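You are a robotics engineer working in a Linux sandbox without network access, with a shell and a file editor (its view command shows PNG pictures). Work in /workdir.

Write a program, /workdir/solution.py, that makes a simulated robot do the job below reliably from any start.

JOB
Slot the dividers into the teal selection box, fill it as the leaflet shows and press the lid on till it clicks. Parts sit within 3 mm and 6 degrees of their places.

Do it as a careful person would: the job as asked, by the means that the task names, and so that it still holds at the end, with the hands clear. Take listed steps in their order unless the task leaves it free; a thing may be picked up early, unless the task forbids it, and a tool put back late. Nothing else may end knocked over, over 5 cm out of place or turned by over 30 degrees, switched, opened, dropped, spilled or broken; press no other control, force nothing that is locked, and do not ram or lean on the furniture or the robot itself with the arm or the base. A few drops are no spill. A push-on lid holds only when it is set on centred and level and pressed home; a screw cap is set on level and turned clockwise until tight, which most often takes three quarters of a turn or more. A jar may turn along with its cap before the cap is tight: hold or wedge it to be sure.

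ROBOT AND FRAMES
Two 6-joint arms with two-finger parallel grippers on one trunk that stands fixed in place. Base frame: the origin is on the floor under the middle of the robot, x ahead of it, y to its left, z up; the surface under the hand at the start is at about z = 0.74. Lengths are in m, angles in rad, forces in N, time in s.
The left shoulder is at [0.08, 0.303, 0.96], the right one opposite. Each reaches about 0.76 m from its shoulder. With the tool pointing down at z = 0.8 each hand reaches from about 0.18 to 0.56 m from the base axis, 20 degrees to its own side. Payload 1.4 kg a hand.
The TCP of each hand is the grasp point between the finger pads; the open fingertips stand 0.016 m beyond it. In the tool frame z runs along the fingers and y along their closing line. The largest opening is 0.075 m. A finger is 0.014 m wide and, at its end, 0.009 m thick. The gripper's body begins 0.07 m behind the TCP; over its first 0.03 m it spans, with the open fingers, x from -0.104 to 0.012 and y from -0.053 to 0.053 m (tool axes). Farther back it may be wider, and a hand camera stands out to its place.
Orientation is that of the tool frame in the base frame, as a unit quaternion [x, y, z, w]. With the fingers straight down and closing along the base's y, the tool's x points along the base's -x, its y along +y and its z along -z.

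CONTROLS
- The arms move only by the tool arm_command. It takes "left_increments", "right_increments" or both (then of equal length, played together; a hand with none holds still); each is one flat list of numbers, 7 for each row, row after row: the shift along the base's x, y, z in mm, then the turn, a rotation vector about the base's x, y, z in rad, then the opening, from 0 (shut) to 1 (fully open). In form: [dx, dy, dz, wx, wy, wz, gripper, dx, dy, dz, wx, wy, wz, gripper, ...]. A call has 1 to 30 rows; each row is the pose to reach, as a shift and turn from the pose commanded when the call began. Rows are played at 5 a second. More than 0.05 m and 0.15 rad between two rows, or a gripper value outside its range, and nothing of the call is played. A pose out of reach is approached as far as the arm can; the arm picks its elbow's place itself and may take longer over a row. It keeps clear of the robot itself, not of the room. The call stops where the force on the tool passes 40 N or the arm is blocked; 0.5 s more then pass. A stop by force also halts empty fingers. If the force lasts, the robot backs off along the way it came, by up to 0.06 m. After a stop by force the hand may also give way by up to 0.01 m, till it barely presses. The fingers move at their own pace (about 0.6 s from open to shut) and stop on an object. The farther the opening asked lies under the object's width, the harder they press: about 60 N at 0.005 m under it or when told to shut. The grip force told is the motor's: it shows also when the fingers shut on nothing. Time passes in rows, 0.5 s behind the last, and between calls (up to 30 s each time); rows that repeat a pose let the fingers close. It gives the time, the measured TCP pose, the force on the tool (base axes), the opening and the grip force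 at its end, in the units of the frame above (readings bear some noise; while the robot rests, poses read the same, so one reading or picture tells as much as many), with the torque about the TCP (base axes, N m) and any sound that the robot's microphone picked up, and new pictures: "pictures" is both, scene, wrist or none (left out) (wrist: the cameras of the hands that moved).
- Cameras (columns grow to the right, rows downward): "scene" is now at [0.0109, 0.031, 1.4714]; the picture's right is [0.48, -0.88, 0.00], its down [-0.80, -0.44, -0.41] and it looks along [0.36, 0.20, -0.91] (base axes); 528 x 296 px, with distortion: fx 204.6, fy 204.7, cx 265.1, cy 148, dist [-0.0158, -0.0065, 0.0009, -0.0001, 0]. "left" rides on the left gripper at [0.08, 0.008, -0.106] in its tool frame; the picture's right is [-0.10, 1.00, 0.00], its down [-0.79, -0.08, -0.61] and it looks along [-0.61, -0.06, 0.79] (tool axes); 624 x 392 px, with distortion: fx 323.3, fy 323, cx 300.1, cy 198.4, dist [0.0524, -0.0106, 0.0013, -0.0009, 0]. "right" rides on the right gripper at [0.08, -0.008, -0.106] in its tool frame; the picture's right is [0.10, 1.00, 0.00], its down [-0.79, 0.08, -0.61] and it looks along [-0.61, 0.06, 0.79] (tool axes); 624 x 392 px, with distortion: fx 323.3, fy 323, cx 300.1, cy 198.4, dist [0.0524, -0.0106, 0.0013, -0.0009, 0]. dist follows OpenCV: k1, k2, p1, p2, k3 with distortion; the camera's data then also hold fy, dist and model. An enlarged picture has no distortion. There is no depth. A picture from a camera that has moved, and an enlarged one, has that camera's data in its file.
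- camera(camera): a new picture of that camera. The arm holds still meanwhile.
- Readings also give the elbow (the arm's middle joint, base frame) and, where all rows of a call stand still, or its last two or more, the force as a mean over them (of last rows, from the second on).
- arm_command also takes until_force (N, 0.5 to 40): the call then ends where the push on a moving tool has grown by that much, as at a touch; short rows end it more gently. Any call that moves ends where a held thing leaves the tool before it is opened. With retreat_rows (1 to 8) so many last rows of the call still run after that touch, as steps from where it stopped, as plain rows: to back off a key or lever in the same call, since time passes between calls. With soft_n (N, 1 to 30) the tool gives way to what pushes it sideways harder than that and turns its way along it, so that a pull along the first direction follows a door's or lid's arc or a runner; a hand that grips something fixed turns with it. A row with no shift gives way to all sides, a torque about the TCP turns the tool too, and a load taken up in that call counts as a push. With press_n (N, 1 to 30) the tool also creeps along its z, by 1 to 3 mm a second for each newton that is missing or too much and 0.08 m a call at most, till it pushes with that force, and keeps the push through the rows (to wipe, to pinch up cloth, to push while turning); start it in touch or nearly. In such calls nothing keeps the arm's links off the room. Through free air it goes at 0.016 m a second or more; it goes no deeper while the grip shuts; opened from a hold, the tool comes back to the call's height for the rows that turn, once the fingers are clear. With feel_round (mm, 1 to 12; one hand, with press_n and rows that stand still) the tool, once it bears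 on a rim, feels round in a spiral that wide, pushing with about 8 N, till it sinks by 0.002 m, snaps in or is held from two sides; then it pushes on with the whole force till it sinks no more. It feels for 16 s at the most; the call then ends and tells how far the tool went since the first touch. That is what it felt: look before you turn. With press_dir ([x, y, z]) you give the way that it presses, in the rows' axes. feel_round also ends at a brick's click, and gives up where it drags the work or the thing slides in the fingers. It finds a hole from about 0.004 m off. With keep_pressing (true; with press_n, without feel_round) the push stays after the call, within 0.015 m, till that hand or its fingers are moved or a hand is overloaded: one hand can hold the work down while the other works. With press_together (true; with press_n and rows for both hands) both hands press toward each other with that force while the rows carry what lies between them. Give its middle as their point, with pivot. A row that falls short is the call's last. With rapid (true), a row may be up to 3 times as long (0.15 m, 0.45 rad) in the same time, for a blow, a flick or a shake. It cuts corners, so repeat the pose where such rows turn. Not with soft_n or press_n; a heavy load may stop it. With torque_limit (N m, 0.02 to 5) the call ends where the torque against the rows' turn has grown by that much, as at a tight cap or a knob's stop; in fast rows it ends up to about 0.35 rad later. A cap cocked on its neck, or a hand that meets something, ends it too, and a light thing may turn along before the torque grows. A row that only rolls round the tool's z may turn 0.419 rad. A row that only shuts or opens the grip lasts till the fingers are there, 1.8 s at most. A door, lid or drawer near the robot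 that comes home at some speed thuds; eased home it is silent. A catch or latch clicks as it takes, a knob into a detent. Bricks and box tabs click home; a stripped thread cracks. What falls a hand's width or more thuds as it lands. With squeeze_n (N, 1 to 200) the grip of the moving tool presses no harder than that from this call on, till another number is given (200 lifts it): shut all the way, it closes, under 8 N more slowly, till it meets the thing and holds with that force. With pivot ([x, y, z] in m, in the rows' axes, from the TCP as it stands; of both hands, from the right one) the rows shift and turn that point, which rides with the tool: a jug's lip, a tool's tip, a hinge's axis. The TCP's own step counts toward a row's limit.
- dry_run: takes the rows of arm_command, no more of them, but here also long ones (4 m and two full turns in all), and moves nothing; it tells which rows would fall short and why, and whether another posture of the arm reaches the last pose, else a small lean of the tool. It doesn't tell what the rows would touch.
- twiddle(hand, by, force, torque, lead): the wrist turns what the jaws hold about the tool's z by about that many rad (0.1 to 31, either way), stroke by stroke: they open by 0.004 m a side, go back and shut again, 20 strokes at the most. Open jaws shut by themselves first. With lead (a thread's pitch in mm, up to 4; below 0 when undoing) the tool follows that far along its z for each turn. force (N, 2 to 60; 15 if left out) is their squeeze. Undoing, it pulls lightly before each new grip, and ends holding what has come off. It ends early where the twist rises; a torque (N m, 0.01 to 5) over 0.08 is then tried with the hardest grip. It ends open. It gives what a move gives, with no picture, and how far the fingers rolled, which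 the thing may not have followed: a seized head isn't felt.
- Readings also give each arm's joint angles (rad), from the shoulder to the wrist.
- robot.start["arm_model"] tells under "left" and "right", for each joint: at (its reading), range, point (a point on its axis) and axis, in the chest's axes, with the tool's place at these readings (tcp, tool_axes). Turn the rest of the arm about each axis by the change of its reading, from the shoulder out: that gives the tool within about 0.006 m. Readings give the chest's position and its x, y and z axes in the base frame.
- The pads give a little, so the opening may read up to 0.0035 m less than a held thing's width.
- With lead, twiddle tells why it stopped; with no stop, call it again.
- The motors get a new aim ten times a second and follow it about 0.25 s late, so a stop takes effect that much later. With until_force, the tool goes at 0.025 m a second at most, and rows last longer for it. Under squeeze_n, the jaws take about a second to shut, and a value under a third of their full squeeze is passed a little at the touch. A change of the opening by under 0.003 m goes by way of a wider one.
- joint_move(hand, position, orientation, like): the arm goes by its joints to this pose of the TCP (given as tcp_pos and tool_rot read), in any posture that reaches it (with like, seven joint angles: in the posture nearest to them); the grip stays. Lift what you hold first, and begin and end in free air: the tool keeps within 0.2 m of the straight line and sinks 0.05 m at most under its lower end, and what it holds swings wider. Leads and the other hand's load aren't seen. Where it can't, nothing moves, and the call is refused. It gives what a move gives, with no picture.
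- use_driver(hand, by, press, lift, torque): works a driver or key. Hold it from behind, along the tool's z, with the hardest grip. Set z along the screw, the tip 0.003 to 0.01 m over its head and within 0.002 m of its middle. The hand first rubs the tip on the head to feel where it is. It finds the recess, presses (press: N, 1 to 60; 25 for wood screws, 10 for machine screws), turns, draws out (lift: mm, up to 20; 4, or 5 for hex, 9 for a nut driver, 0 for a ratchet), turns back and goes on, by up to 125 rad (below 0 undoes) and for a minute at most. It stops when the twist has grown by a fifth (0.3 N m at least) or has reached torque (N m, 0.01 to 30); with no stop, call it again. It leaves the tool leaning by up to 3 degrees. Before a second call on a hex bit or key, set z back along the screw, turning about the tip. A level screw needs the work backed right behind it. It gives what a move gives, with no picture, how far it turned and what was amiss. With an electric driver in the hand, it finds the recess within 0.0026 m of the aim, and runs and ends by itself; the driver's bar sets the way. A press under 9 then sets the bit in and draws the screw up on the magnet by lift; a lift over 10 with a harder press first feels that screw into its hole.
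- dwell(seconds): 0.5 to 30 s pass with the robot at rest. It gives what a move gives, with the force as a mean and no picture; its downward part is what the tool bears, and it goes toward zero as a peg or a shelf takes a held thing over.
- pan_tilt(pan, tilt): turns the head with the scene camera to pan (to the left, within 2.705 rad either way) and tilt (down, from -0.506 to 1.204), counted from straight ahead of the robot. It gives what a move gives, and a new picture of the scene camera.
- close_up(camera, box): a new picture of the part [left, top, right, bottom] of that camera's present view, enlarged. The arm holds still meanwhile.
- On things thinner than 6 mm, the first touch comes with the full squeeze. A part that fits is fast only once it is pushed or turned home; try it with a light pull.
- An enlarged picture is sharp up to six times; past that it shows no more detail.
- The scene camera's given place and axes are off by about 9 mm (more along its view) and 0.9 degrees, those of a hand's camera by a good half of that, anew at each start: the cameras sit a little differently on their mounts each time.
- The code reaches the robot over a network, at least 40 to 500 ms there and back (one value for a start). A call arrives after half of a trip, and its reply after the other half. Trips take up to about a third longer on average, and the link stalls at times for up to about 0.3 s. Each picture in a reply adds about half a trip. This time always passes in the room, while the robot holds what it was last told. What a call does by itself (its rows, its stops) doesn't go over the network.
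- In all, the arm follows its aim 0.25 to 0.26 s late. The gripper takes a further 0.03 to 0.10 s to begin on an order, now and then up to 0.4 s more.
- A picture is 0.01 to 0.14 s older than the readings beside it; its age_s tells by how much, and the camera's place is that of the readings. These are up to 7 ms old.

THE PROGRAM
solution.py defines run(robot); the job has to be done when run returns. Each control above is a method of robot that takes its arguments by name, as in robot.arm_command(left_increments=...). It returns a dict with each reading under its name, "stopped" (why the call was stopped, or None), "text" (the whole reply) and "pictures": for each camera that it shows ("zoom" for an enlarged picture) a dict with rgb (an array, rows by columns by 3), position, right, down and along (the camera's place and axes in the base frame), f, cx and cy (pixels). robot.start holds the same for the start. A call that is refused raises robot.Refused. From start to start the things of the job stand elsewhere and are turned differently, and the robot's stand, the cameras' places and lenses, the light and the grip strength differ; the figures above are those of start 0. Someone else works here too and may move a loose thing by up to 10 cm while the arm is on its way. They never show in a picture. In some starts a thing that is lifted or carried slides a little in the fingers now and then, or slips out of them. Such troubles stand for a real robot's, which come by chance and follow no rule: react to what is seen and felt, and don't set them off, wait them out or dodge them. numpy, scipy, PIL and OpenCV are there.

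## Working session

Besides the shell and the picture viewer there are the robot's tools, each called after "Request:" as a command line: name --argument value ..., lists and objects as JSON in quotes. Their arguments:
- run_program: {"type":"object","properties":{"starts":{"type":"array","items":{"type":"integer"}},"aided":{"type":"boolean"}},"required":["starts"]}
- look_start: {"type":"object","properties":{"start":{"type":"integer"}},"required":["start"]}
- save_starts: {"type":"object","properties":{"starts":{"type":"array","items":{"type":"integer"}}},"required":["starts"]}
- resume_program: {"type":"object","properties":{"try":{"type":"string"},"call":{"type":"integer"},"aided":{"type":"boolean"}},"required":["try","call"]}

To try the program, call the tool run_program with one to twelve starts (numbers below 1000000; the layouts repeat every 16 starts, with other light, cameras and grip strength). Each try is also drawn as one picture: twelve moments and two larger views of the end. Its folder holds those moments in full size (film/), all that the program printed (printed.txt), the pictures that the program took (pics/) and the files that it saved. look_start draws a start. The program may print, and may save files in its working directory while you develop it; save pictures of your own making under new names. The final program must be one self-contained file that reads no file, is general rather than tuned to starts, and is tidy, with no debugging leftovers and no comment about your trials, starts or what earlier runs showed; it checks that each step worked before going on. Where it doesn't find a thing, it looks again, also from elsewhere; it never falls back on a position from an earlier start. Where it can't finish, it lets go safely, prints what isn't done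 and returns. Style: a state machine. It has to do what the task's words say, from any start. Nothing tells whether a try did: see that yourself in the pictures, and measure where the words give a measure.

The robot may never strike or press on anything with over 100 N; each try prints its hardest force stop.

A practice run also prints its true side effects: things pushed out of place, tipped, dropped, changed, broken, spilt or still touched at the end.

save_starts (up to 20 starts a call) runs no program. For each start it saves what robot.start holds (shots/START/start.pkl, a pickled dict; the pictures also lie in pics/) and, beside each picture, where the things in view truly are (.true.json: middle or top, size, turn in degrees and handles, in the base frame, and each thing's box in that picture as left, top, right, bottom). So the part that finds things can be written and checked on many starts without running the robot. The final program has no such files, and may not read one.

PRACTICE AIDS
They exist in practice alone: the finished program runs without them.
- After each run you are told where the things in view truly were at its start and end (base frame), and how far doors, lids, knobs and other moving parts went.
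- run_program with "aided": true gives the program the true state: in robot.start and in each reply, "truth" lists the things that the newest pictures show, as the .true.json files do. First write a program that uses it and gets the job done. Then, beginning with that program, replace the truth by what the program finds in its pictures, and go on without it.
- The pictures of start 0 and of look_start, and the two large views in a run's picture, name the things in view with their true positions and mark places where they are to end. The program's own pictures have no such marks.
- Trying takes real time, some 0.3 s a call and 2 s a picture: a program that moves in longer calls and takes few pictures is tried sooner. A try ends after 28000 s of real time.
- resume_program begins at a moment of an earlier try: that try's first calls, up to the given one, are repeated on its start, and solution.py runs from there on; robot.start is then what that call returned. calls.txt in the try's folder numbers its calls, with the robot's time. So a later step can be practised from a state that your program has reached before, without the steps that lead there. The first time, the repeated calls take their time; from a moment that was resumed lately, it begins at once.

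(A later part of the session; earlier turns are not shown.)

```bash
cd /workdir; sed -n 1,520p s/e_job.py
```

```text
# ---------------------------------------------------------------- planning a move

class Move:
    """How one arm is to take a part to a place. `hold` is the part's pose in the tool's frame;
    `pick` and `place` are the part's poses, turned so that the fingers close along their y."""

    def __init__(self, arm, part, pick, place, pitch, *depth):
        self.arm, self.part, self.kind = arm, part, part.kind
        self.pick, self.place, self.pitch = pick, place, pitch
        self.hold = inverse(part.kind.hand_on(pitch, *depth))
        self.warp, self.match = np.eye(4), 1.0
        self.goal, self.draw = None, 0.0
        self.give, self.nudged = 2.5 * MM, np.zeros(3)

    def hand_at(self, pose):
        return pose @ inverse(self.hold)

    def over_pick(self):
        """The part's pose with the hand at its aiming height, from where the fingers come down along its sides."""
        return frame(unit(Z - self.pick[2, 1] * self.pick[:3, 1]) * self.kind.hover) @ self.pick

    @property
    def held(self):
        return self.arm.pose @ self.hold

    @property
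    def righting(self):
        return isinstance(self.kind, Tumbled)

    @property
    def looks(self):
        return self.kind.model(racked=True) if self.kind in DIVIDERS else self.kind.model()

    def held_looks(self, **options):
        return self.kind.model(width=self.arm.width + MM, **options) if self.kind in BROWNIES else self.kind.model()

    @property
    def askew(self):
        """Whether the part has turned in the fingers."""
        return abs(to_twist(self.hold @ self.kind.hand_on(self.pitch))[4]) > 0.1

    @property
    def gripped(self):
        return self.arm.holds(self.kind.grip)


def crowding(kind, pick, others):
    """How far the open fingers come within 6 mm of other brownies."""
    out = kind.wide / 2 + 4 * MM
    tips = apply(pick, [[x * MM, y, 0] for x in (-20, -7, 7) for y in (-out, out)])
    gaps = [np.abs(apply(inverse(other.pose), tips)[:, :2]).max(1).min() - BROWNIE / 2
            for other in others if other.kind in BROWNIES]
    return max(0.0, 6 * MM - min(gaps, default=1.0))


def sits_well(pose, place, within):
    twist = to_twist(inverse(place) @ pose)
    return np.linalg.norm(twist[:2]) < within and abs(twist[5]) < 0.07


def short_of(kind, hold, place, box):
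    """How far above its place a part is let go, so that the fingertips stay out of narrow gaps."""
    if kind not in BROWNIES:
        return 0.0
    by_wall = np.abs(apply(inverse(box) @ place, [Y * BROWNIE / 2, -Y * BROWNIE / 2])[:, :2]).max() > 65 * MM
    tips = apply(inverse(box) @ place @ inverse(hold), [[x * MM, 0, FINGER_TIP] for x in (4, -8)])[:, 2].min()
    return max(MM, (3 * MM if by_wall else DIVIDER_TOP + 4 * MM) - tips)


def plan_move(arms, parts, loose, place, box):
    """The easiest way to bring one of some parts to a place, or None. The first arm is preferred."""
    kind, best = parts[0].kind, (np.inf, None)
    for pitch in np.arange(0, 0.75, 0.1):
        hand = kind.hand_on(pitch)
        for rank, arm in enumerate(arms):
            def strain(pose):
                low = arm.strain(pose @ hand)
                return low if low == np.inf else max(low, arm.strain(raised(pose @ hand, 0.055)))

            basis = pitch + 2 * max(0.0, pitch - 0.35) + 0.25 * rank
            if basis + 30 * min(short_of(kind, inverse(hand), place @ T, box) for T in kind.turns) >= best[0]:
                continue
            places = [(short_of(kind, inverse(hand), place @ T, box), place @ T) for T in kind.turns]
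            places = [(30 * short + strain(raised(T, short)), short, T) for short, T in places]
            least = basis + min(cost for cost, _, _ in places)
            for part in parts:
                others = [other for other in loose if other is not part]
                for pick in (part.pose @ T for T in kind.turns):
                    cost = 100 * crowding(kind, pick, others) + 0.1 * part.distance(box)
                    if least + cost < best[0]:
                        cost += basis + strain(pick)
                        for place_cost, short, T in places:
                            total = cost + place_cost + 0.03 * abs(wrap(yaw_of(T) - yaw_of(pick)))
                            if total < best[0]:
                                best = (total, Move(arm, part, pick, T, pitch))
    return best[1]


def plan_draw(arms, loose, box, most):
    """A move that draws the rack away from the robot, if a divider stands too near it to be taken."""
    racked = sorted((part for part in loose if part.kind in DIVIDERS), key=lambda part: part.pose[0, 3])
    if not racked:
        return None
    arm = min(arms, key=lambda arm: abs(arm.chain.points[0, 1] - racked[0].pose[1, 3]))
    grips = [racked[0].pose @ T @ racked[0].kind.hand_on(0) for T in racked[0].kind.turns]
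    need = next((s for s in np.arange(0, 60, 2) * MM if any(arm.reaches(frame(X * s) @ T) for T in grips)), 0.0)
    for part in racked[1:] if need > 0 and most > MM else []:
        move = plan_move([arm], [part], loose, frame(X * min(need + 6 * MM, most)) @ part.pose, box)
        if move is not None:
            move.draw = move.place[0, 3] - move.pick[0, 3]
            return move
    return None


def blocks_of(box, parts):
    """What a hand must keep above, as poses of top faces with their sizes: the jig, the box's walls and some parts."""
    walls = [(box @ level(normal * (BOX_HALF - RIM_RADIUS), np.pi / 2 * normal[1]), (2 * RIM_RADIUS, 2 * BOX_HALF))
             for normal in SIDES]
    return [(raised(box, -25 * MM), (0.21, 0.21)), *walls, *((part.pose, part.kind.size[:2]) for part in parts)]


def crampedness(hand, blocks):
    """A cost for a hand's pose, which grows as it nears the blocks or the table and fast once it touches them."""
    points = apply(hand, HAND_SKIN)
    points = points[points[:, 2] < BOX_TOP + 10 * MM]
    floor = TABLE + 6 * MM + np.clip(0.5 * (np.linalg.norm(points - hand[:3, 3], axis=1) - 50 * MM), 0, 25 * MM)
    for pose, size in blocks:
        over = np.all(np.abs(apply(inverse(pose), points)[:, :2]) < np.divide(size, 2) + 2 * MM, 1)
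        floor[over] = np.maximum(floor[over], pose[2, 3])
    gap = np.min(points[:, 2] - floor, initial=1.0)
    return 50 * max(0.0, 6 * MM - gap) + 500 * max(0.0, -gap)


def plan_righting(arms, part, spots, blocks):
    """A move that sets a fallen brownie down on one of some spots, upright or a quarter turn nearer to it; or None."""
    kind, pitches, best = part.kind, steps_to(0.7, 0.1), (np.inf, None)
    for arm in arms:
        def effort(hand):
            strain = arm.strain(hand)
            return strain if strain == np.inf else max(strain, arm.strain(raised(hand, 0.06))) + crampedness(hand, blocks)

        ends = {}
        for pitch in pitches:
            stands = [level(spot + Z * BROWNIE_HEIGHT, yaw) for spot in spots for yaw in steps_to(2, 0.4)]
            ends[pitch] = min(((effort(T @ kind.hand_on(pitch)), T) for T in stands), key=itemgetter(0))
        for pick in (part.pose @ T for T in kind.turns if abs((part.pose @ T)[2, 1]) < 0.7):
            lying = np.arctan2(-pick[2, 0], pick[2, 2])
            for pitch, depth in product(pitches, np.array([0, -5, -9]) * MM):
                hand = kind.hand_on(lying + pitch, depth)
                cost = effort(pick @ hand) - 50 * depth + abs(pick[2, 1]) + 0.3 * pitch ** 2
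                for end, (end_cost, stand) in ends.items():
                    tilt = wrap(lying + pitch - end)
                    lean = abs(wrap(tilt, np.pi / 2))
                    total = cost + end_cost + 0.3 * end ** 2 + 2 * round(abs(tilt) / (np.pi / 2)) + 8 * lean ** 3 + lean
                    if total < best[0] and lean < 0.5:
                        place = stand @ frame(CORE, turn(Y * tilt)) @ frame(-CORE)
                        sunk = stand[2, 3] - BROWNIE_HEIGHT - apply(place, kind.corners)[:, 2].min()
                        best = (total, Move(arm, part, pick, raised(place, sunk + MM), lying + pitch, depth))
                        DBG['plan'] = 'cost %.1f lying %.2f pitch %.1f>%.1f tilt %.2f depth %d pick %.1f end %.1f roll %.2f' % (total, lying, pitch, end, tilt, depth * 1000, cost, end_cost, pick[2, 1])  #DBG
    return best[1]


def plan_looks(arms, point):
    """An arm, and two poses from which its camera sees a point from different sides."""
    def vantages(arm):
        leaning = ([hand_down(point, yaw, pitch) @ frame(-Z * 0.09) for pitch in (0, 0.25, 0.5)] for yaw in steps_to(1.2, 0.4))
        return [T for poses in leaning for T in islice(filter(arm.reaches, poses), 1)]

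    arm, poses = max(((arm, vantages(arm)) for arm in arms), key=lambda choice: len(choice[1]))
    return arm, poses[:1] + poses[1:][-1:]


# ---------------------------------------------------------------- the job

WORK_AREA = np.array([0.13, -0.56]), np.array([0.68, 0.58])
BOX_PLAY = spread([0.4 * MM] * 2, 0.1 * MM, [0.001] * 2, 0.003)
KNOB_IN_FINGERS = spread(4 * MM, 0.4 * MM, 3 * MM, 0.03, 0.03, 0.001)
DIVIDER_IN_FINGERS = spread(0.2 * MM, 0.3 * MM, 0.3 * MM, 0.01, 0.003, 0.01)
BROWNIE_IN_FINGERS = spread(3 * MM, 0.5 * MM, 3 * MM, 0.015, 0.08, 0.03)
MOST_TRIES = 6
MOST_DRAW = 48 * MM


class Job:
    """The state machine. Each state is a method that returns the next state, or None at the end."""

    def __init__(self, robot):
        self.robot = robot
        self.arms = [Arm(robot, side) for side in ("left", "right")]
        self.busy = None
        self.anchor = self.box = self.scene = self.scene_fix = None
        self.loose, self.placed, self.audited, self.vacant = [], {}, set(), []
        self.fresh_start = self.find_box
        self.move = None
        self.holding = False
        self.drawn = 0.0
        self.tries = Counter()

    def run(self, state):
        while state is not None:
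            dbg("--", state.__name__, lvl=2)  #DBG
            try:
                state = state()
            except (Halted, self.robot.Refused):
                dbg("HALTED in", state.__name__, __import__('sys').exc_info()[1])  #DBG
                state = self.recover

    # -- helpers

    @property
    def goal(self):
        return next((place for place in LEAFLET if place not in self.placed), None)

    @property
    def unaccounted(self):
        """The kinds of brownie of which some are neither placed nor known to lie about."""
        wanted = Counter(place.kind for place in LEAFLET if place not in self.placed and place.kind in BROWNIES)
        return list(wanted - Counter(part.kind for part in self.loose))

    def known(self, kinds=(*DIVIDERS, *BROWNIES, LID), but=None):
        """The loose and the placed parts of some kinds."""
        placed = [Part(place.kind, self.box @ place.pose) for place in self.placed if place is not but]
        return [part for part in self.loose + placed if part.kind in kinds]

    def again(self, what, most):
        """Count a try at something for the present place; whether there may be another."""
        self.tries[what] += 1
        return self.tries[what] <= most

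    def park(self):
        """Take the arm that is at work away from the table."""
        arm = self.busy
        if arm is None:
            return
        if arm.pose[2, 3] < 0.86:
            arm.line(raised(arm.pose, 0.87 - arm.pose[2, 3]), 0.015, 0, hold=0)
        arm.go(hand_down([0.3, 0.45 if arm.side == "left" else -0.45, 1.1], 0, 0.5), 0.04)
        self.busy = None

    def engage(self, arm):
        """Let one arm have the table to itself."""
        if self.busy is not arm:
            self.park()
        self.busy = arm

    def release(self, opening=None):
        move, arm = self.move, self.move.arm
        arm.grip(opening or move.kind.parted, 4)
        self.holding = False
        arm.line(raised(arm.pose, 0.045), 0.008, 0, hold=0)
        arm.aim = None

    def zoom(self, point, times):
        half = self.scene.size / times / 2
        middle = np.clip(self.scene.pixels(point), half, self.scene.size - half)
        box = np.round(np.r_[middle - half, middle + half]).astype(int).tolist()
        view = View(self.robot.close_up(camera="scene", box=box)["pictures"]["zoom"])
        view.pose = self.scene_fix @ view.pose
        return view

    def hide_contents(self, view, but=None):
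        for place in self.placed:
            if place is not but and place.kind is not LID:
                view.hide(apply(inverse(view.pose) @ self.box @ place.pose, place.kind.corners), 2)

    def sight_box(self, arm, view, held=None, lidded=False):
        """Fit the box in a hand's view, which tells where that hand is. Returns whether it was seen."""
        bare = view.hidden.copy()
        self.hide_contents(view)
        if held is not None and not lidded:
            view.hide(apply(inverse(arm.mount) @ held.hold, held.kind.corners), 4)
        model, least = (partial(box_edges, tone=DUSKY), 0.3) if lidded else (box_edges, 0.5)
        box = arm.measure(view, self.anchor, model, BOX_PLAY, least, reaches=FAR_REACHES[1:] if lidded else REACHES)
        if box is None:
            dbg("box first", arm.last_fit.shift * 1000, "share %.2f" % arm.last_fit.share)  #DBG
            guesses = box_guesses(view, inverse(view.pose) @ self.anchor, 0.06)
            box = arm.measure(view, self.anchor, model, BOX_PLAY, least, guesses, FAR_REACHES)
        view.hidden = bare
        dbg("box", arm.side, arm.last_fit.shift * 1000, "share %.2f n %d s %.1f" % (arm.last_fit.share, arm.last_fit.count, arm.last_fit.surprise), lvl=2 if box is not None else 1)  #DBG
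        if box is not None:
            self.box = box
        return box is not None

    def head_on_box(self):
        """An enlarged view of the box from the head, placed by the box's edges."""
        view = self.zoom(self.box[:3, 3] + Z * 0.005, 4.5)
        for arm in self.arms:
            arm.hide_in(view)
        bare = view.hidden.copy()
        self.hide_contents(view)
        doubt = spread([0.7 * MM] * 3, [0.003] * 3)
        fit = best_fit(view, box_edges, inverse(view.pose) @ self.box, doubt, reaches=(4, 2.5, 2))
        if fit.share > 0.4:
            view.pose = self.box @ inverse(fit.T)
        dbg("head box", fit.shift * 1000, "share %.2f" % fit.share, lvl=2)  #DBG
        view.hidden = bare
        return view

    def head_on_table(self):
        self.park()
        shift = np.array([30, 70, 0]) * MM * (0, 1, -1)[(self.tries["search"] + 1) // 2 % 3]
        return [self.zoom(shift + [x, y, TABLE], 4) for x in (0.28, 0.5) for y in (-0.35, -0.11, 0.13, 0.39)]

    def sight_tumbled(self, kind, pose, but=None):
        """Look from two sides for a brownie that lies any way up near a pose. Returns it, or None."""
        point = apply(pose, CORE)
        arm, vantages = plan_looks(self.arms, point)
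        self.engage(arm)
        views = []
        for T in vantages:
            arm.go(T, opening=FULL_OPENING)
            views.append(arm.look())
        part, merit = find_tumbled(views, kind, point, self.known(BROWNIES, but), (-0.02, 0, 0.02))
        dbg_keep('tumbled', kind=kind.name, point=point, views=[(v.picture, v.pose, v.hidden) for v in views])  #DBG
        return part if merit > 1 else None

    def take_stock(self, views, low, high, kinds):
        """Replace what is known of the loose parts in the part of the table that some views show."""
        plan = Plan(views, TRAYED_TOP, np.maximum(low, WORK_AREA[0]), np.minimum(high, WORK_AREA[1]))
        finders = {find_brownies: BROWNIES, find_dividers: DIVIDERS, find_lid: [LID]}
        wanted = [place.kind for place in LEAFLET if place not in self.placed and place.kind in kinds]
        for finder, its_kinds in finders.items():
            if any(kind in wanted for kind in its_kinds):
                found = [part for part in finder(plan, self.loose)
                         if part.kind is LID or part.distance(self.box) > BOX_HALF * 1.2]
                dbg("found", [(p.kind.name[:7], np.round(p.pose[:3, 3] * 1000).astype(int).tolist()) for p in found], lvl=2)  #DBG
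                self.loose = found + [part for part in self.loose if part.kind not in its_kinds or not (
                    plan.covers(part) or any(part.kind is LID or part.distance(new.pose) < 15 * MM for new in found))]

    # -- states: getting to know the table

    def find_box(self):
        for arm in self.arms:
            self.engage(arm)
        self.park()
        for pan, tilt in ((0, 1.1), (0.3, 1.0), (-0.3, 1.0)):
            self.scene = View(self.robot.pan_tilt(pan=pan, tilt=tilt)["pictures"]["scene"])
            self.scene_fix = np.eye(4)
            rough = spot_box(Plan([self.scene], BOX_TOP, *WORK_AREA))
            if rough is None:
                continue
            view = self.zoom(rough[:3, 3], 4)
            expected = inverse(view.pose) @ rough
            doubt = spread([20 * MM] * 3, [0.015] * 2, 0.05)
            fits = [best_fit(view, box_edges, expected, doubt, [guess]) for guess in box_guesses(view, expected, 0.06)]
            fit = max(fits, key=lambda fit: fit.count * teal_share(view, fit.T) ** 4)
            dbg("scene box", fit.shift * 1000, "share %.2f" % fit.share)  #DBG
            if fit.share > 0.7 and teal_share(view, fit.T) > 0.9:
                seen = view.pose @ fit.T
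                self.anchor = self.box = level([*seen[:2, 3], BOX_TOP], yaw_of(seen))
                self.scene_fix = self.box @ inverse(seen)
                self.scene.pose = self.scene_fix @ self.scene.pose
                self.fresh_start = self.calibrate
                return self.calibrate
        return self.give_up

    def calibrate(self):
        """Let each hand see the box from several sides, to learn the errors of its arm and its camera."""
        for arm in self.arms:
            self.engage(arm)
            inward = 1 if arm.side == "right" else -1
            views = []
            for yaw, pitch, back, aside, up in ((20, 0, 0, 0, 100), (-25, 12, 30, -30, 70), (0, 0, -20, 30, 55),
                                                (50, 20, 40, 0, 90), (90, 0, 0, 30, 55), (100, 15, 30, -30, 100)):
                for lean in range(0, 45, 5):
                    T = hand_down(self.box[:3, 3] + Z * up * MM, inward * np.radians(yaw), np.radians(pitch + lean))
                    T[:2, 3] += (unit(T[:2, 0]) * (back + 2 * lean) + T[:2, 1] * aside * inward) * MM
                    if arm.reaches(T):
                        arm.go(T, opening=FULL_OPENING)
                        views.append(arm.look())
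                        break
            if not (arm.find_mount(views) and self.learn_errors(arm, views) >= 3):
                return self.calibrate if self.again("calibrate", 1) else self.give_up
        self.fresh_start = self.survey
        return self.survey

    def learn_errors(self, arm, views):
        """Fit the box in a hand's views, in two rounds. Returns in how many of them it was seen."""
        seen = []
        for view in views * 2:
            if view not in seen:
                arm.hide_hand(view, FULL_OPENING)
                expected = inverse(arm.model(*view.reading)[0] @ arm.mount) @ self.anchor
                guesses = [expected, *box_guesses(view, expected, 0.06 if seen else 0.15)]
                if arm.measure(view, self.anchor, box_edges, BOX_PLAY / 10, 0.72, guesses, FAR_REACHES) is not None:
                    seen.append(view)
                dbg("cal", arm.side, arm.last_fit.shift * 1000, "share %.2f s %.1f" % (arm.last_fit.share, arm.last_fit.surprise), lvl=2 if view in seen else 1)  #DBG
        return len(seen)

    def survey(self):
        """Find the loose parts with the head's camera."""
        views, self.loose = self.head_on_table(), []
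        self.take_stock(views, *WORK_AREA, (*DIVIDERS, *BROWNIES, LID))
        dbg("survey", [p.kind.name[:7] for p in self.loose])  #DBG
        return self.seek_fallen if self.vacant and self.unaccounted else self.choose

    def seek_fallen(self):
        """Look between the tray and the box, and in the box, for a brownie that has fallen over."""
        if not (self.unaccounted and self.again("fallen", 2 * MOST_TRIES)):
            return self.choose
        known = self.known(BROWNIES)
        ends = np.array([self.box[:3, 3], *self.vacant, *(part.pose[:3, 3] for part in known)])[:, :2]
        plan = Plan(self.head_on_table(), TABLE + 28 * MM, ends.min(0) - 0.11, ends.max(0) + 0.11)
        for kind in self.unaccounted:
            for lead in spot_tumbled(plan, TUMBLED[kind], known)[:3]:
                part = self.sight_tumbled(lead.kind, lead.pose)
                if part is not None:
                    self.loose.append(part)
                    return self.choose_righting
        return self.choose

    def sweep(self):
        """Look over the table with the hands' cameras for a part that the head doesn't see."""
        for y, yaw in ((0.38, 0.2), (0.14, 0.0), (0.2, -0.9), (-0.2, 0.9), (-0.14, 0.0), (-0.38, -0.2)):
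            arm, T = self.arms[y < 0], hand_down([0.27, y, 0.93], yaw)
            if arm.reaches(T):
                self.engage(arm)
                arm.go(T, opening=FULL_OPENING)
                self.take_stock([arm.look()], *WORK_AREA, [self.goal.kind])
                if any(part.kind is self.goal.kind for part in self.loose):
                    break
        return self.choose

    # -- states: fetching a part

    def choose(self):
        goal = self.goal
        dbg_state(self)  #DBG
        due = {place for place in self.placed if place.kind not in DIVIDERS} - self.audited
        if due and (goal is None or goal.kind is LID):
            return self.audit
        if goal is None:
            return self.finish
        if not self.again("choose", 3 * MOST_TRIES):
            return self.give_up
        parts = [part for part in self.loose if part.kind is goal.kind]
        arms = self.arms if goal.kind in BROWNIES else self.arms[::-1]
        self.move = plan_draw(arms, self.loose, self.box, MOST_DRAW - self.drawn)
        if self.move is None and parts:
            self.move = plan_move(arms, parts, self.loose, self.box @ goal.pose, self.box)
        if self.move is None:
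            dbg("no plan for", goal.kind.name, len(parts))  #DBG
            searches = (self.survey, self.seek_fallen, self.survey, self.sweep, self.seek_fallen, self.sweep)
            return searches[self.tries["search"] - 1] if self.again("search", len(searches)) else self.give_up
        dbg("== %d" % LEAFLET.index(goal), goal.kind.name, self.move.arm.side, self.move.pick[:3, 3] * 1000, "yaw %.0f>%.0f pitch %.1f" % (np.degrees(yaw_of(self.move.pick)), np.degrees(yaw_of(self.move.place)), self.move.pitch))  #DBG
        self.move.goal = goal
        return self.scout

    def choose_righting(self):
        """Plan to bring the fallen brownie to a place on the tray that another has left."""
        part = self.loose[-1]
        free = [spot for spot in self.vacant if all(other.distance(frame(spot)) > 52 * MM for other in self.known(BROWNIES))]
        spots = sorted(free, key=lambda spot: part.distance(frame(spot)))[:3] or [np.r_[part.pose[:2, 3], TABLE + 3 * MM]]
        self.move = plan_righting(self.arms, part, spots, blocks_of(self.box, self.known()))
        dbg("== R", part.kind.name, self.move and (self.move.arm.side, DBG['plan']))  #DBG
        return self.choose if self.move is None else self.scout

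    def scout(self):
        """Look at the part and its neighbours from a little way off."""
        move, arm = self.move, self.move.arm
        self.engage(arm)
        arm.go(move.hand_at(move.over_pick()) @ frame(-Z * 0.06), opening=move.kind.wide)
        if move.righting:
            return self.take_aim
        middle = move.pick[:2, 3]
        self.take_stock([arm.look()], middle - 0.13, middle + 0.13, [move.kind])
        for part in self.loose:
            pick = part.kind.nearest(part.pose, move.pick)
            change = to_twist(inverse(move.pick) @ pick)
            if part.kind is move.kind and np.linalg.norm(change[:3]) < 15 * MM and np.linalg.norm(change[3:]) < 0.15:
                move.part, move.pick = part, pick
                return self.take_aim
        dbg("scout: gone")  #DBG
        return self.choose

    def take_aim(self):
        move, arm, kind = self.move, self.move.arm, self.move.kind
        for _ in range(3):
            arm.line(move.hand_at(move.over_pick()), 0.007)
            view = arm.look()
            flat = [(axis, steps_to(8 * MM, MM)) for axis in np.argsort(np.abs(move.pick[2, :3]))[:2]]
            guesses = [search(view, inverse(view.pose) @ move.pick, move.looks, *flat)] + [None] * move.righting
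            pose = arm.measure(view, move.pick, move.looks, kind.play, 0.4 if move.righting else 0.55, guesses, (5, 3, 2))
            dbg("aim", arm.last_fit.shift * 1000, "share %.2f s %.1f" % (arm.last_fit.share, arm.last_fit.surprise), lvl=2 if pose is not None else 1)  #DBG
            if pose is None:
                self.loose.remove(move.part)
                return self.back_off
            move.pick = move.part.pose = pose
            miss = np.kron(np.eye(2), pose[:3, :3]) @ to_twist(inverse(move.over_pick()) @ move.held)
            dbg("  miss", miss * 1000, lvl=2)  #DBG
            if np.abs(miss[:2]).max() < 5 * MM and abs(miss[5]) < 0.04:
                break
        return self.grasp

    def grasp(self):
        move, arm, kind = self.move, self.move.arm, self.move.kind
        for _ in range(3):
            arm.line(move.hand_at(move.pick), 0.004)
            if abs((move.held - move.pick)[2, 3]) < 2 * MM:
                break
        arm.trim(move.hand_at(move.pick), 0.9 * MM)
        view = arm.look()
        doubt = spread([0.8 * MM] * 2, 0.6 * MM, [0.004] * 2, 0.01)
        fit = best_fit(view, move.looks, inverse(view.pose) @ move.pick, doubt, reaches=(6, 3, 2))
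        dbg("last look", fit.shift * 1000, "share %.2f" % fit.share)  #DBG
        if fit.share < 0.35:
            return self.back_off
        # The fingers centre the part between them, and square it unless its knob is round.
        off = to_twist(inverse(move.held) @ view.pose @ fit.T) * [1, 0, 1, kind is LID, 1, kind is LID]
        arm.clasp(kind.grip)
        move.hold = move.hold @ from_twist(off)
        dbg("grasp off", off * 1000, "width %.1f" % (arm.width * 1000), arm.pinch)  #DBG
        if not move.gripped:
            return self.back_off
        if move.draw:
            return self.draw_rack
        if kind in BROWNIES:
            self.learn_warp(arm.look())
            self.vacant.append(move.pick[:3, 3] - Z * BROWNIE_HEIGHT)
        self.loose.remove(move.part)
```

```bash
cd /workdir; sed -n 520,965p s/e_job.py
```

```text
        self.loose.remove(move.part)
        self.holding = True
        if move.righting:
            return self.turn_over
        arm.line(raised(arm.pose, BOX_TOP + kind.headroom + kind.size[2] - move.held[2, 3]), 0.007, 0.3, hold=0)
        return self.show_divider if kind in DIVIDERS else self.carry

    def back_off(self):
        dbg("BACK OFF")  #DBG
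        self.release(self.move.kind.wide)
        return self.survey if self.move.righting else self.choose

    def turn_over(self):
        self.set_down(self.move.place)
        return self.survey

    def draw_rack(self):
        """Draw the rack out by the gripped divider."""
        move, arm = self.move, self.move.arm
        before, extra = arm.pose, 0.0
        for _ in range(4):
            arm.line(frame(X * (move.draw + extra)) @ before, 0.003, 0)
            drawn = (arm.pose - before)[0, 3]
            dbg("drawn", move.draw * 1000, (arm.pose - before)[:3, 3] * 1000, arm.force)  #DBG
            if drawn > move.draw - 2 * MM:
                break
            extra = min(extra + 0.8 * (move.draw - drawn), 15 * MM)
        self.drawn += max(drawn, 2 * MM)
        for part in self.loose:
            if part.kind in DIVIDERS:
                part.pose = frame(X * drawn) @ part.pose
        self.release()
        return self.choose

    # -- states: putting it in place

    def seek_held(self, view, reach, tilt):
        """Search for a brownie or the lid in the fingers, as far as it may have slid and turned."""
        move = self.move
        T = inverse(move.arm.mount) @ move.hold @ move.warp
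        near = steps_to(reach, 1.5 * MM)
        guess = search(view, T, move.held_looks(), (0, near), (2, near), (4, steps_to(tilt, 0.04)))
        doubt = KNOB_IN_FINGERS if move.kind is LID else BROWNIE_IN_FINGERS
        fits = [best_fit(view, move.held_looks(), start, doubt, reaches=(5, 3, 2, 2)) for start in (T, guess)]
        fit = max(fits, key=lambda fit: fit.count + 3 * (fit is fits[0]))
        dbg("seek held", to_twist(inverse(T) @ fit.T) * 1000, "share %.2f n %d w %.1f" % (fit.share, fit.count, move.arm.width * 1000))  #DBG
        return fit

    def learn_warp(self, view):
        """Note how far the fit of a freshly squeezed brownie is from where it truly is."""
        fit = self.seek_held(view, 3 * MM, 0.04)
        self.move.warp = inverse(self.move.hold) @ self.move.arm.mount @ fit.T
        self.move.match = fit.share

    def held_still(self, view, **options):
        """Whether a brownie lies in the fingers as it did."""
        move = self.move
        expected = inverse(move.arm.mount) @ move.hold @ move.warp
        fit = best_fit(view, move.held_looks(**options), expected, spread([0.15 * MM] * 3, [0.004] * 3), reaches=(2,))
        dbg("held still", "share %.2f of %.2f w %.1f f %.1f" % (fit.share, move.match, move.arm.width * 1000, self.robot.last.get(move.arm.side + "_finger_force", -1)), lvl=2)  #DBG
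        return fit.share > (0.4 if options else max(0.45, 0.75 * move.match))

    def sight_held(self, view):
        """Measure how the part lies in the fingers. Returns whether it is there."""
        move, arm, kind = self.move, self.move.arm, self.move.kind
        if not move.gripped:
            return False
        if kind in BROWNIES and self.held_still(view):
            return True
        if kind not in DIVIDERS:
            fit = self.seek_held(view, 12 * MM, 0.6 if kind in BROWNIES else 0.32)
            move.match = fit.share
        else:
            fit = best_fit(view, move.held_looks(), inverse(arm.mount) @ move.hold, DIVIDER_IN_FINGERS)
            dbg("held", fit.shift * 1000, "share %.2f n %d w %.1f" % (fit.share, fit.count, arm.width * 1000), lvl=2 if fit.share > 0.4 and fit.surprise < 2 else 1)  #DBG
        seen = fit.share > (0.68 if kind is LID else 0.4)
        if seen:
            move.hold = arm.mount @ fit.T @ inverse(move.warp)
        return seen or kind in DIVIDERS

    def sight_side_on(self):
        """Measure from the head how a divider lies along the fingers."""
        move = self.move
        view = self.head_on_box()
        doubt = spread(10 * MM, 0.4 * MM, 2 * MM, 0.01, 0.1, 0.004)
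        expected = inverse(view.pose) @ move.held
        guess = search(view, expected, move.kind.model(),
                       (0, steps_to(30 * MM, 1.5 * MM)), (2, steps_to(9 * MM, 1.5 * MM)), (4, steps_to(0.5, 0.02)))
        fit = best_fit(view, move.kind.model(), expected, doubt, [guess], (4, 2.5, 2))
        dbg("side on", fit.shift * 1000, "share %.2f n %d" % (fit.share, fit.count))  #DBG
        seen = fit.share > 0.6 and fit.doubt[0, 0] < MM ** 2
        if seen:
            move.hold = move.hold @ from_twist(fit.shift * [1, 0, 1, 0, 1, 0])
        return seen

    @property
    def place(self):
        return self.move.kind.nearest(self.box @ self.move.goal.pose, self.move.place)

    @property
    def over_place(self):
        """The part's pose with its foot just above the rim."""
        kind = self.move.kind
        return raised(self.place, BOX_TOP + (12 if kind is LID else 8) * MM + kind.size[2] - self.place[2, 3])

    def miss(self, pose):
        """The held part's twist away from a pose, and how far that puts its ends off sideways."""
        twist = to_twist(inverse(pose) @ self.move.held)
        return twist, np.linalg.norm(twist[:2]) + abs(twist[5]) * self.move.kind.size[0] / 2

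    def sight_both(self):
        move, arm = self.move, self.move.arm
        view = arm.look()
        held = self.sight_held(view)
        return self.sight_box(arm, view, move, move.kind is LID) and held

    def show_divider(self):
        """Hold the divider across the head's line of sight, and measure how it lies along the fingers."""
        move, arm = self.move, self.move.arm
        across = self.box @ level([SLOT, 0, 16 * MM + DIVIDER[2]], np.pi / 2)
        shown = min((across @ T for T in move.kind.turns),
                    key=lambda T: arm.strain(move.hand_at(T)) + abs(wrap(yaw_of(T) - yaw_of(move.place))))
        arm.go(move.hand_at(raised(shown, move.kind.headroom - 16 * MM)), 0.02)
        arm.line(move.hand_at(shown), 0.005)
        self.sight_both()
        if not self.sight_side_on():
            return self.recover
        return self.level_divider if move.askew and self.again("level", 3) else self.carry

    def level_divider(self):
        """Press a divider that hangs askew on the rim, across a corner, so that it turns back in the eased fingers."""
        move, arm = self.move, self.move.arm
        upright = move.kind.hand_on(move.pitch)
        middle = to_twist(upright @ move.hold)[0]
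        grips = [self.box @ level(0, yaw) @ frame([0, 58 * MM, DIVIDER[2]]) @ T @ frame(-X * middle) @ upright
                 for yaw in np.pi / 4 * np.array([1, 3, 5, 7]) for T in move.kind.turns]
        grip = min(grips, key=lambda T: arm.strain(T) + 0.1 * np.linalg.norm(to_twist(inverse(T) @ arm.pose)[3:]))
        dbg("LEVEL", middle * 1000, arm.strain(grip))  #DBG
        arm.line(raised(arm.pose, 0.03), 0.008, 0)
        arm.go(raised(grip, 0.045), 0.02)
        arm.line(raised(grip, 0.02), 0.005)
        arm.line(raised(grip, -4 * MM), 0.002, 0, hold=3, squeeze_n=10)
        dbg("levelled", to_twist(inverse(grip) @ arm.pose) * 1000, arm.force, arm.pinch)  #DBG
        arm.clasp(move.kind.grip)
        move.hold = inverse(upright) @ frame(X * middle)
        arm.line(raised(arm.pose, 0.025), 0.006, 0)
        return self.show_divider

    def carry(self):
        """Bring the part over its place, turned as suits the way that it lies in the fingers."""
        move, arm = self.move, self.move.arm
        if move.kind not in DIVIDERS:
            view = arm.look()
            if not self.sight_held(view):
                return self.recover
            if move.kind in BROWNIES and move.askew:
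                return self.put_back
            if move.kind is LID:
                squared = square_lid(view, move.held)
                move.hold = move.hold if squared is None else inverse(arm.pose) @ squared

        def cost(place):
            short = short_of(move.kind, move.hold, place, self.box)
            strain = max(arm.strain(move.hand_at(raised(place, height))) for height in (short, 0.05))
            return strain + 30 * short + 0.1 * abs(wrap(yaw_of(place) - yaw_of(move.place)))

        best = min((self.place @ T for T in move.kind.turns), key=cost)
        if cost(best) < np.inf:
            move.place = best
        else:
            dbg("NO REACH")  #DBG
            if move.kind not in DIVIDERS:
                return self.put_back
            if self.again("level", 3):
                return self.level_divider
        arm.go(move.hand_at(raised(self.over_place, move.kind.headroom if move.kind is LID else 12 * MM)), 0.02)
        return self.align if move.kind is not LID or self.sight_held(arm.look()) else self.recover

    def align(self):
        move, arm = self.move, self.move.arm
        arm.line(move.hand_at(self.over_place))
        for attempt in range(6):
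            if not self.sight_both():
                return self.recover
            twist, off = self.miss(self.over_place)
            dbg("  align", twist * 1000, lvl=2)  #DBG
            tilt = np.abs(twist[3:5]).max()
            if off > 8 * MM or tilt > 0.1:
                return self.recover
            if off < ((2.0 if move.kind in BROWNIES else 1.0) + 0.2 * attempt) * MM and tilt < 0.025:
                break
            if off > 3 * MM or tilt > 0.015:
                arm.line(move.hand_at(self.over_place))
            arm.trim(move.hand_at(self.over_place))
        if move.kind is LID:
            return self.press_lid
        return self.lower_brownie if move.kind in BROWNIES else self.dip_divider

    def lower_brownie(self):
        move, arm = self.move, self.move.arm
        short = short_of(move.kind, move.hold, self.place, self.box)
        arm.line(move.hand_at(raised(self.place, short + MM)))
        for attempt in range(5):
            view = arm.look()
            self.sight_box(arm, view, move)
            target = raised(self.place, short)
            twist, off = self.miss(target)
            still = self.held_still(view, boxed=True)
            dbg("lowered", twist * 1000, arm.force)  #DBG
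            if off > 5 * MM or not (still or self.tries["recover"] > 1):
                return self.recover
            level_enough = twist[2] < 3 * MM and np.abs(twist[3:5]).max() < 0.03
            if level_enough and off < (0.8 + 0.1 * attempt) * MM:
                break
            if not level_enough:
                arm.line(move.hand_at(raised(target, MM)))
            arm.trim(move.hand_at(target))
        return self.let_go

    def dip_divider(self):
        """Lower the divider's foot inside the rim. Where an end lands on the rim, rise and shift away from it."""
        move, arm = self.move, self.move.arm
        dipped = raised(self.over_place, -18 * MM)
        arm.line(move.hand_at(dipped), 0.002, 0, hold=2)
        twist, _ = self.miss(dipped)
        dbg("dipped", twist * 1000, arm.force, "torque %.2f" % (arm.torque @ dipped[:3, 1]))  #DBG
        torque = arm.torque @ dipped[:3, 1] - 0.07
        if twist[2] < 4 * MM:
            return self.thread_divider if abs(torque) < 0.35 else self.recover
        if not self.again("dip", 5 * (1 + self.tries["recover"])):
            return self.recover
        move.hold = move.hold @ frame(-X * 2.5 * MM * np.sign(torque))
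        arm.line(move.hand_at(raised(self.over_place, 6 * MM)))
        return self.align

    def thread_divider(self):
        """Bring the divider's ends over their slots, leaving it along its length where the walls have put it."""
        move, arm = self.move, self.move.arm
        for _ in range(3):
            self.sight_box(arm, arm.look(), move)
            target = self.place @ frame(X * self.miss(self.place)[0][0])
            dbg("thread", self.miss(self.place)[0] * 1000)  #DBG
            if self.miss(target)[1] < 0.9 * MM:
                break
            arm.trim(move.hand_at(target))
        return self.lower_divider

    def lower_divider(self):
        move, arm = self.move, self.move.arm
        arm.line(move.hand_at(raised(self.place, -3 * MM)), 0.003, 0, hold=2)
        self.sight_box(arm, arm.look(), move)
        twist, _ = self.miss(self.place)
        dbg("lowered", twist * 1000, arm.force)  #DBG
        return self.let_go if twist[2] < (12 if self.tries["recover"] else 4) * MM else self.recover

    def press_lid(self):
        move, arm = self.move, self.move.arm
        arm.line(move.hand_at(raised(self.place, 9 * MM)), 0.003, 0.3)
        seen = self.sight_both()
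        dbg("lid near", self.miss(self.place)[0] * 1000)  #DBG
        arm.trim(move.hand_at(self.place))
        dbg("lid trimmed", self.miss(self.place)[0] * 1000)  #DBG
        if seen and self.miss(self.place)[1] < 2.5 * MM:
            arm.line(move.hand_at(raised(self.place, 2 * MM)), 0.003, 0)
            with suppress(Halted):
                arm.grip(0, 10, press_n=30, press_dir=[0, 0, -1])
            arm.aim = None
            dbg("pressed", self.miss(self.place)[0] * 1000, "snap" in arm.heard)  #DBG
            if self.miss(self.place)[0][2] < (3 if "snap" in arm.heard else -2) * MM:
                return self.let_go
        return self.recover

    def let_go(self):
        self.release()
        return self.inspect

    # -- states: checking and mending

    def sight_placed(self, view, move, least):
        """The pose of a part that should sit at its place in the box, or None."""
        kind, place = move.kind, move.kind.nearest(self.box @ move.goal.pose, move.place)
        model = kind.model(boxed=True) if kind in BROWNIES else kind.model()
        expected = inverse(view.pose) @ place
        guesses = [expected]
        if kind in BROWNIES:
            near = steps_to(6 * MM, MM)
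            guesses.append(search(view, expected, model, (0, near), (1, near), (5, steps_to(0.28, 0.07))))
        doubt = spread([4 * MM] * 2, 0.3 * MM, [0.003] * 2, 0.1 if kind in BROWNIES else 0.01)
        fit = best_fit(view, model, expected, doubt, guesses, (5, 3, 2, 2))
        dbg("placed", kind.name[:7], move.goal.pose[:2, 3] * 1000, "world", (place[:3, :3] @ fit.shift[:3] * 1000)[:2], "%.1f deg" % np.degrees(fit.shift[5]), "share %.2f" % fit.share)  #DBG
        return view.pose @ fit.T if fit.share > (least if kind in BROWNIES else 0.35) else None

    def inspect(self):
        """See that the part sits in its place, from the hand or else from the head."""
        move, arm, kind = self.move, self.move.arm, self.move.kind
        arm.grip(FULL_OPENING, 3)
        view = arm.look()
        self.placed[move.goal] = move
        self.sight_box(arm, view, lidded=kind is LID)
        seen = self.sight_placed(view, move, 0.6 if self.tries["examine"] else 0.72)
        if seen is None and kind not in BROWNIES:
            self.park()
            view = self.head_on_box()
            seen = self.sight_placed(view, move, 0.5)
        if kind is LID:
            missing = seen is None or not sits_well(seen, self.place, 4 * MM)
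        else:
            missing = seen is None and self.shows_teal(view, move.goal)
        if missing:
            dbg("NOT THERE")  #DBG
            self.unplace(move.goal)
            return self.survey
        if seen is None and kind in BROWNIES and self.again("examine", 1):
            return self.examine
        within = ((1.3 if move.goal in self.audited else 1.8) + 0.15 * self.tries["nudge"]) * MM
        if kind in BROWNIES and seen is not None and not sits_well(seen, self.place, within) and self.again("nudge", 4):
            move.pick = seen
            return self.nudge
        self.tries.clear()
        return self.choose

    def unplace(self, place):
        del self.placed[place]
        self.audited.discard(place)

    def examine(self):
        """See from two sides whether a brownie that looks odd sits upright on the floor of its cell."""
        move = self.move
        part = self.sight_tumbled(TUMBLED[move.kind], raised(self.place, 8 * MM), move.goal)
        if part is None or part.pose[2, 2] > 0.985 and np.linalg.norm((part.pose - self.place)[:3, 3]) < 9 * MM:
            return self.revisit
        self.unplace(move.goal)
        self.loose.append(part)
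        return self.choose_righting

    def shows_teal(self, view, place):
        """Whether a view is mostly teal where the top of a part belongs."""
        reach = 0.4 * place.kind.size[0]
        tints = view.tints_at(apply(self.box @ place.pose, np.linspace(-reach, reach, 21)[:, None] * X))
        return len(tints) > 0 and np.median(tints[:, 0]) < -0.12

    def nudge(self):
        """Slide a brownie to the middle of its cell with the fingertips on its top. The hand goes
        farther by the give of the fingers and the cake, which is learnt from what the last nudge left."""
        move, arm, kind = self.move, self.move.arm, self.move.kind
        move.hold = inverse(kind.hand_on(move.pitch, 4 * MM))
        if self.busy is not arm:
            return self.revisit
        way = (self.place - move.pick)[:3, 3] * [1, 1, 0]
        move.give, move.nudged = np.clip(move.give + 0.6 * way @ move.nudged, MM, 6 * MM), unit(way)
        arm.grip(14 * MM, 3)
        for height in (26 * MM, 12 * MM):
            arm.line(move.hand_at(raised(move.pick, height)), 0.004)
        arm.trim(move.hand_at(move.pick), 1.5 * MM)
        arm.line(move.hand_at(move.pick), 0.002, 0)
        dbg("nudge", self.miss(move.pick)[0] * 1000, arm.force)  #DBG
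        target = frame(move.nudged * move.give) @ self.place @ inverse(move.pick) @ arm.pose
        arm.trim(target)
        dbg("nudged", to_twist(inverse(target) @ arm.pose) * 1000, arm.force)  #DBG
        arm.line(raised(arm.pose, 0.05), 0.008, 0, hold=0)
        return self.inspect

    def audit(self):
        """With the hands away, see from the head that the brownies, or the lid, still sit in their places."""
        self.park()
        view = self.head_on_box()
        for place, move in self.placed.items():
            if place.kind not in DIVIDERS and place not in self.audited:
                self.audited.add(place)
                self.move, seen = move, self.sight_placed(view, move, 0.5)
                if seen is None or not sits_well(seen, self.place, 2.1 * MM):
                    return self.revisit
        return self.choose

    def revisit(self):
        """Bring the hand back over a placed part for a close look."""
        move = self.move
        dbg("REVISIT")  #DBG
        self.engage(move.arm)
        move.arm.go(raised(self.place @ move.kind.hand_on(move.pitch), 0.06), opening=FULL_OPENING)
        return self.inspect

    # -- states: setbacks and the end

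    def recover(self):
        """After a stop or a doubt: rise clear, and go on with the part if it is still held."""
        move, arm = self.move, self.busy
        if arm is None or not self.again("recover", MOST_TRIES):
            return self.give_up
        dbg("RECOVER", arm.width * 1000, arm.pose[:3, 3] * 1000)  #DBG
        arm.look()  #DBG
        if self.box is not None: self.zoom(arm.pose[:3, 3], 3)  #DBG
        at_place = self.holding and not move.righting and self.miss(self.place)[1] < 10 * MM
        self.holding = self.holding and move.gripped
        if not self.holding:
            arm.grip(max(arm.opening, arm.width + 8 * MM))
        if arm.pose[2, 3] < 0.85:
            arm.line(raised(arm.pose, 0.855 - arm.pose[2, 3]), 0.006, 0)
        self.holding = self.holding and move.gripped
        if not self.holding:
            return self.revisit if at_place and move.kind is not LID else self.fresh_start
        if move.kind in DIVIDERS:
            return self.show_divider
        if move.righting:
            return self.turn_over
        return self.carry if self.tries["recover"] % 3 else self.put_back

    def set_down(self, pose):
        move, arm = self.move, self.move.arm
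        T = move.hand_at(pose)
        if not arm.reaches(T):
            T = pose @ move.kind.hand_on(move.pitch)
        arm.line(raised(arm.pose, max(0.0, 0.85 - arm.pose[2, 3])), 0.006, 0)
        arm.go(raised(T, 0.06), 0.02)
        arm.line(T, 0.004, 0)
        self.release(move.kind.wide)

    def put_back(self):
        """Set the held part down where it was taken from, to take it afresh."""
        dbg("PUT BACK")  #DBG
        self.set_down(self.move.pick)
        return self.survey

    def give_up(self):
        with suppress(Halted, self.robot.Refused):
            if self.holding:
                self.set_down(self.move.pick)
        with suppress(Halted, self.robot.Refused):
            if self.busy is not None:
                self.busy.grip(max(self.busy.opening, self.busy.width + 8 * MM))
            self.park()
        missing = Counter(place.kind.name for place in LEAFLET if place not in self.placed)
        print("Not done:", ", ".join(f"{count} x {name}" for name, count in missing.items()) or "the last check")
        return None

    def finish(self):
        self.park()
        print("The box is filled and its lid is on.")
        return None


def run(robot):
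    robot = Counted(robot)  #DBG
    job = Job(robot)
    return dbg_run(job, job.find_box)  #DBG
    job.run(job.find_box)
```

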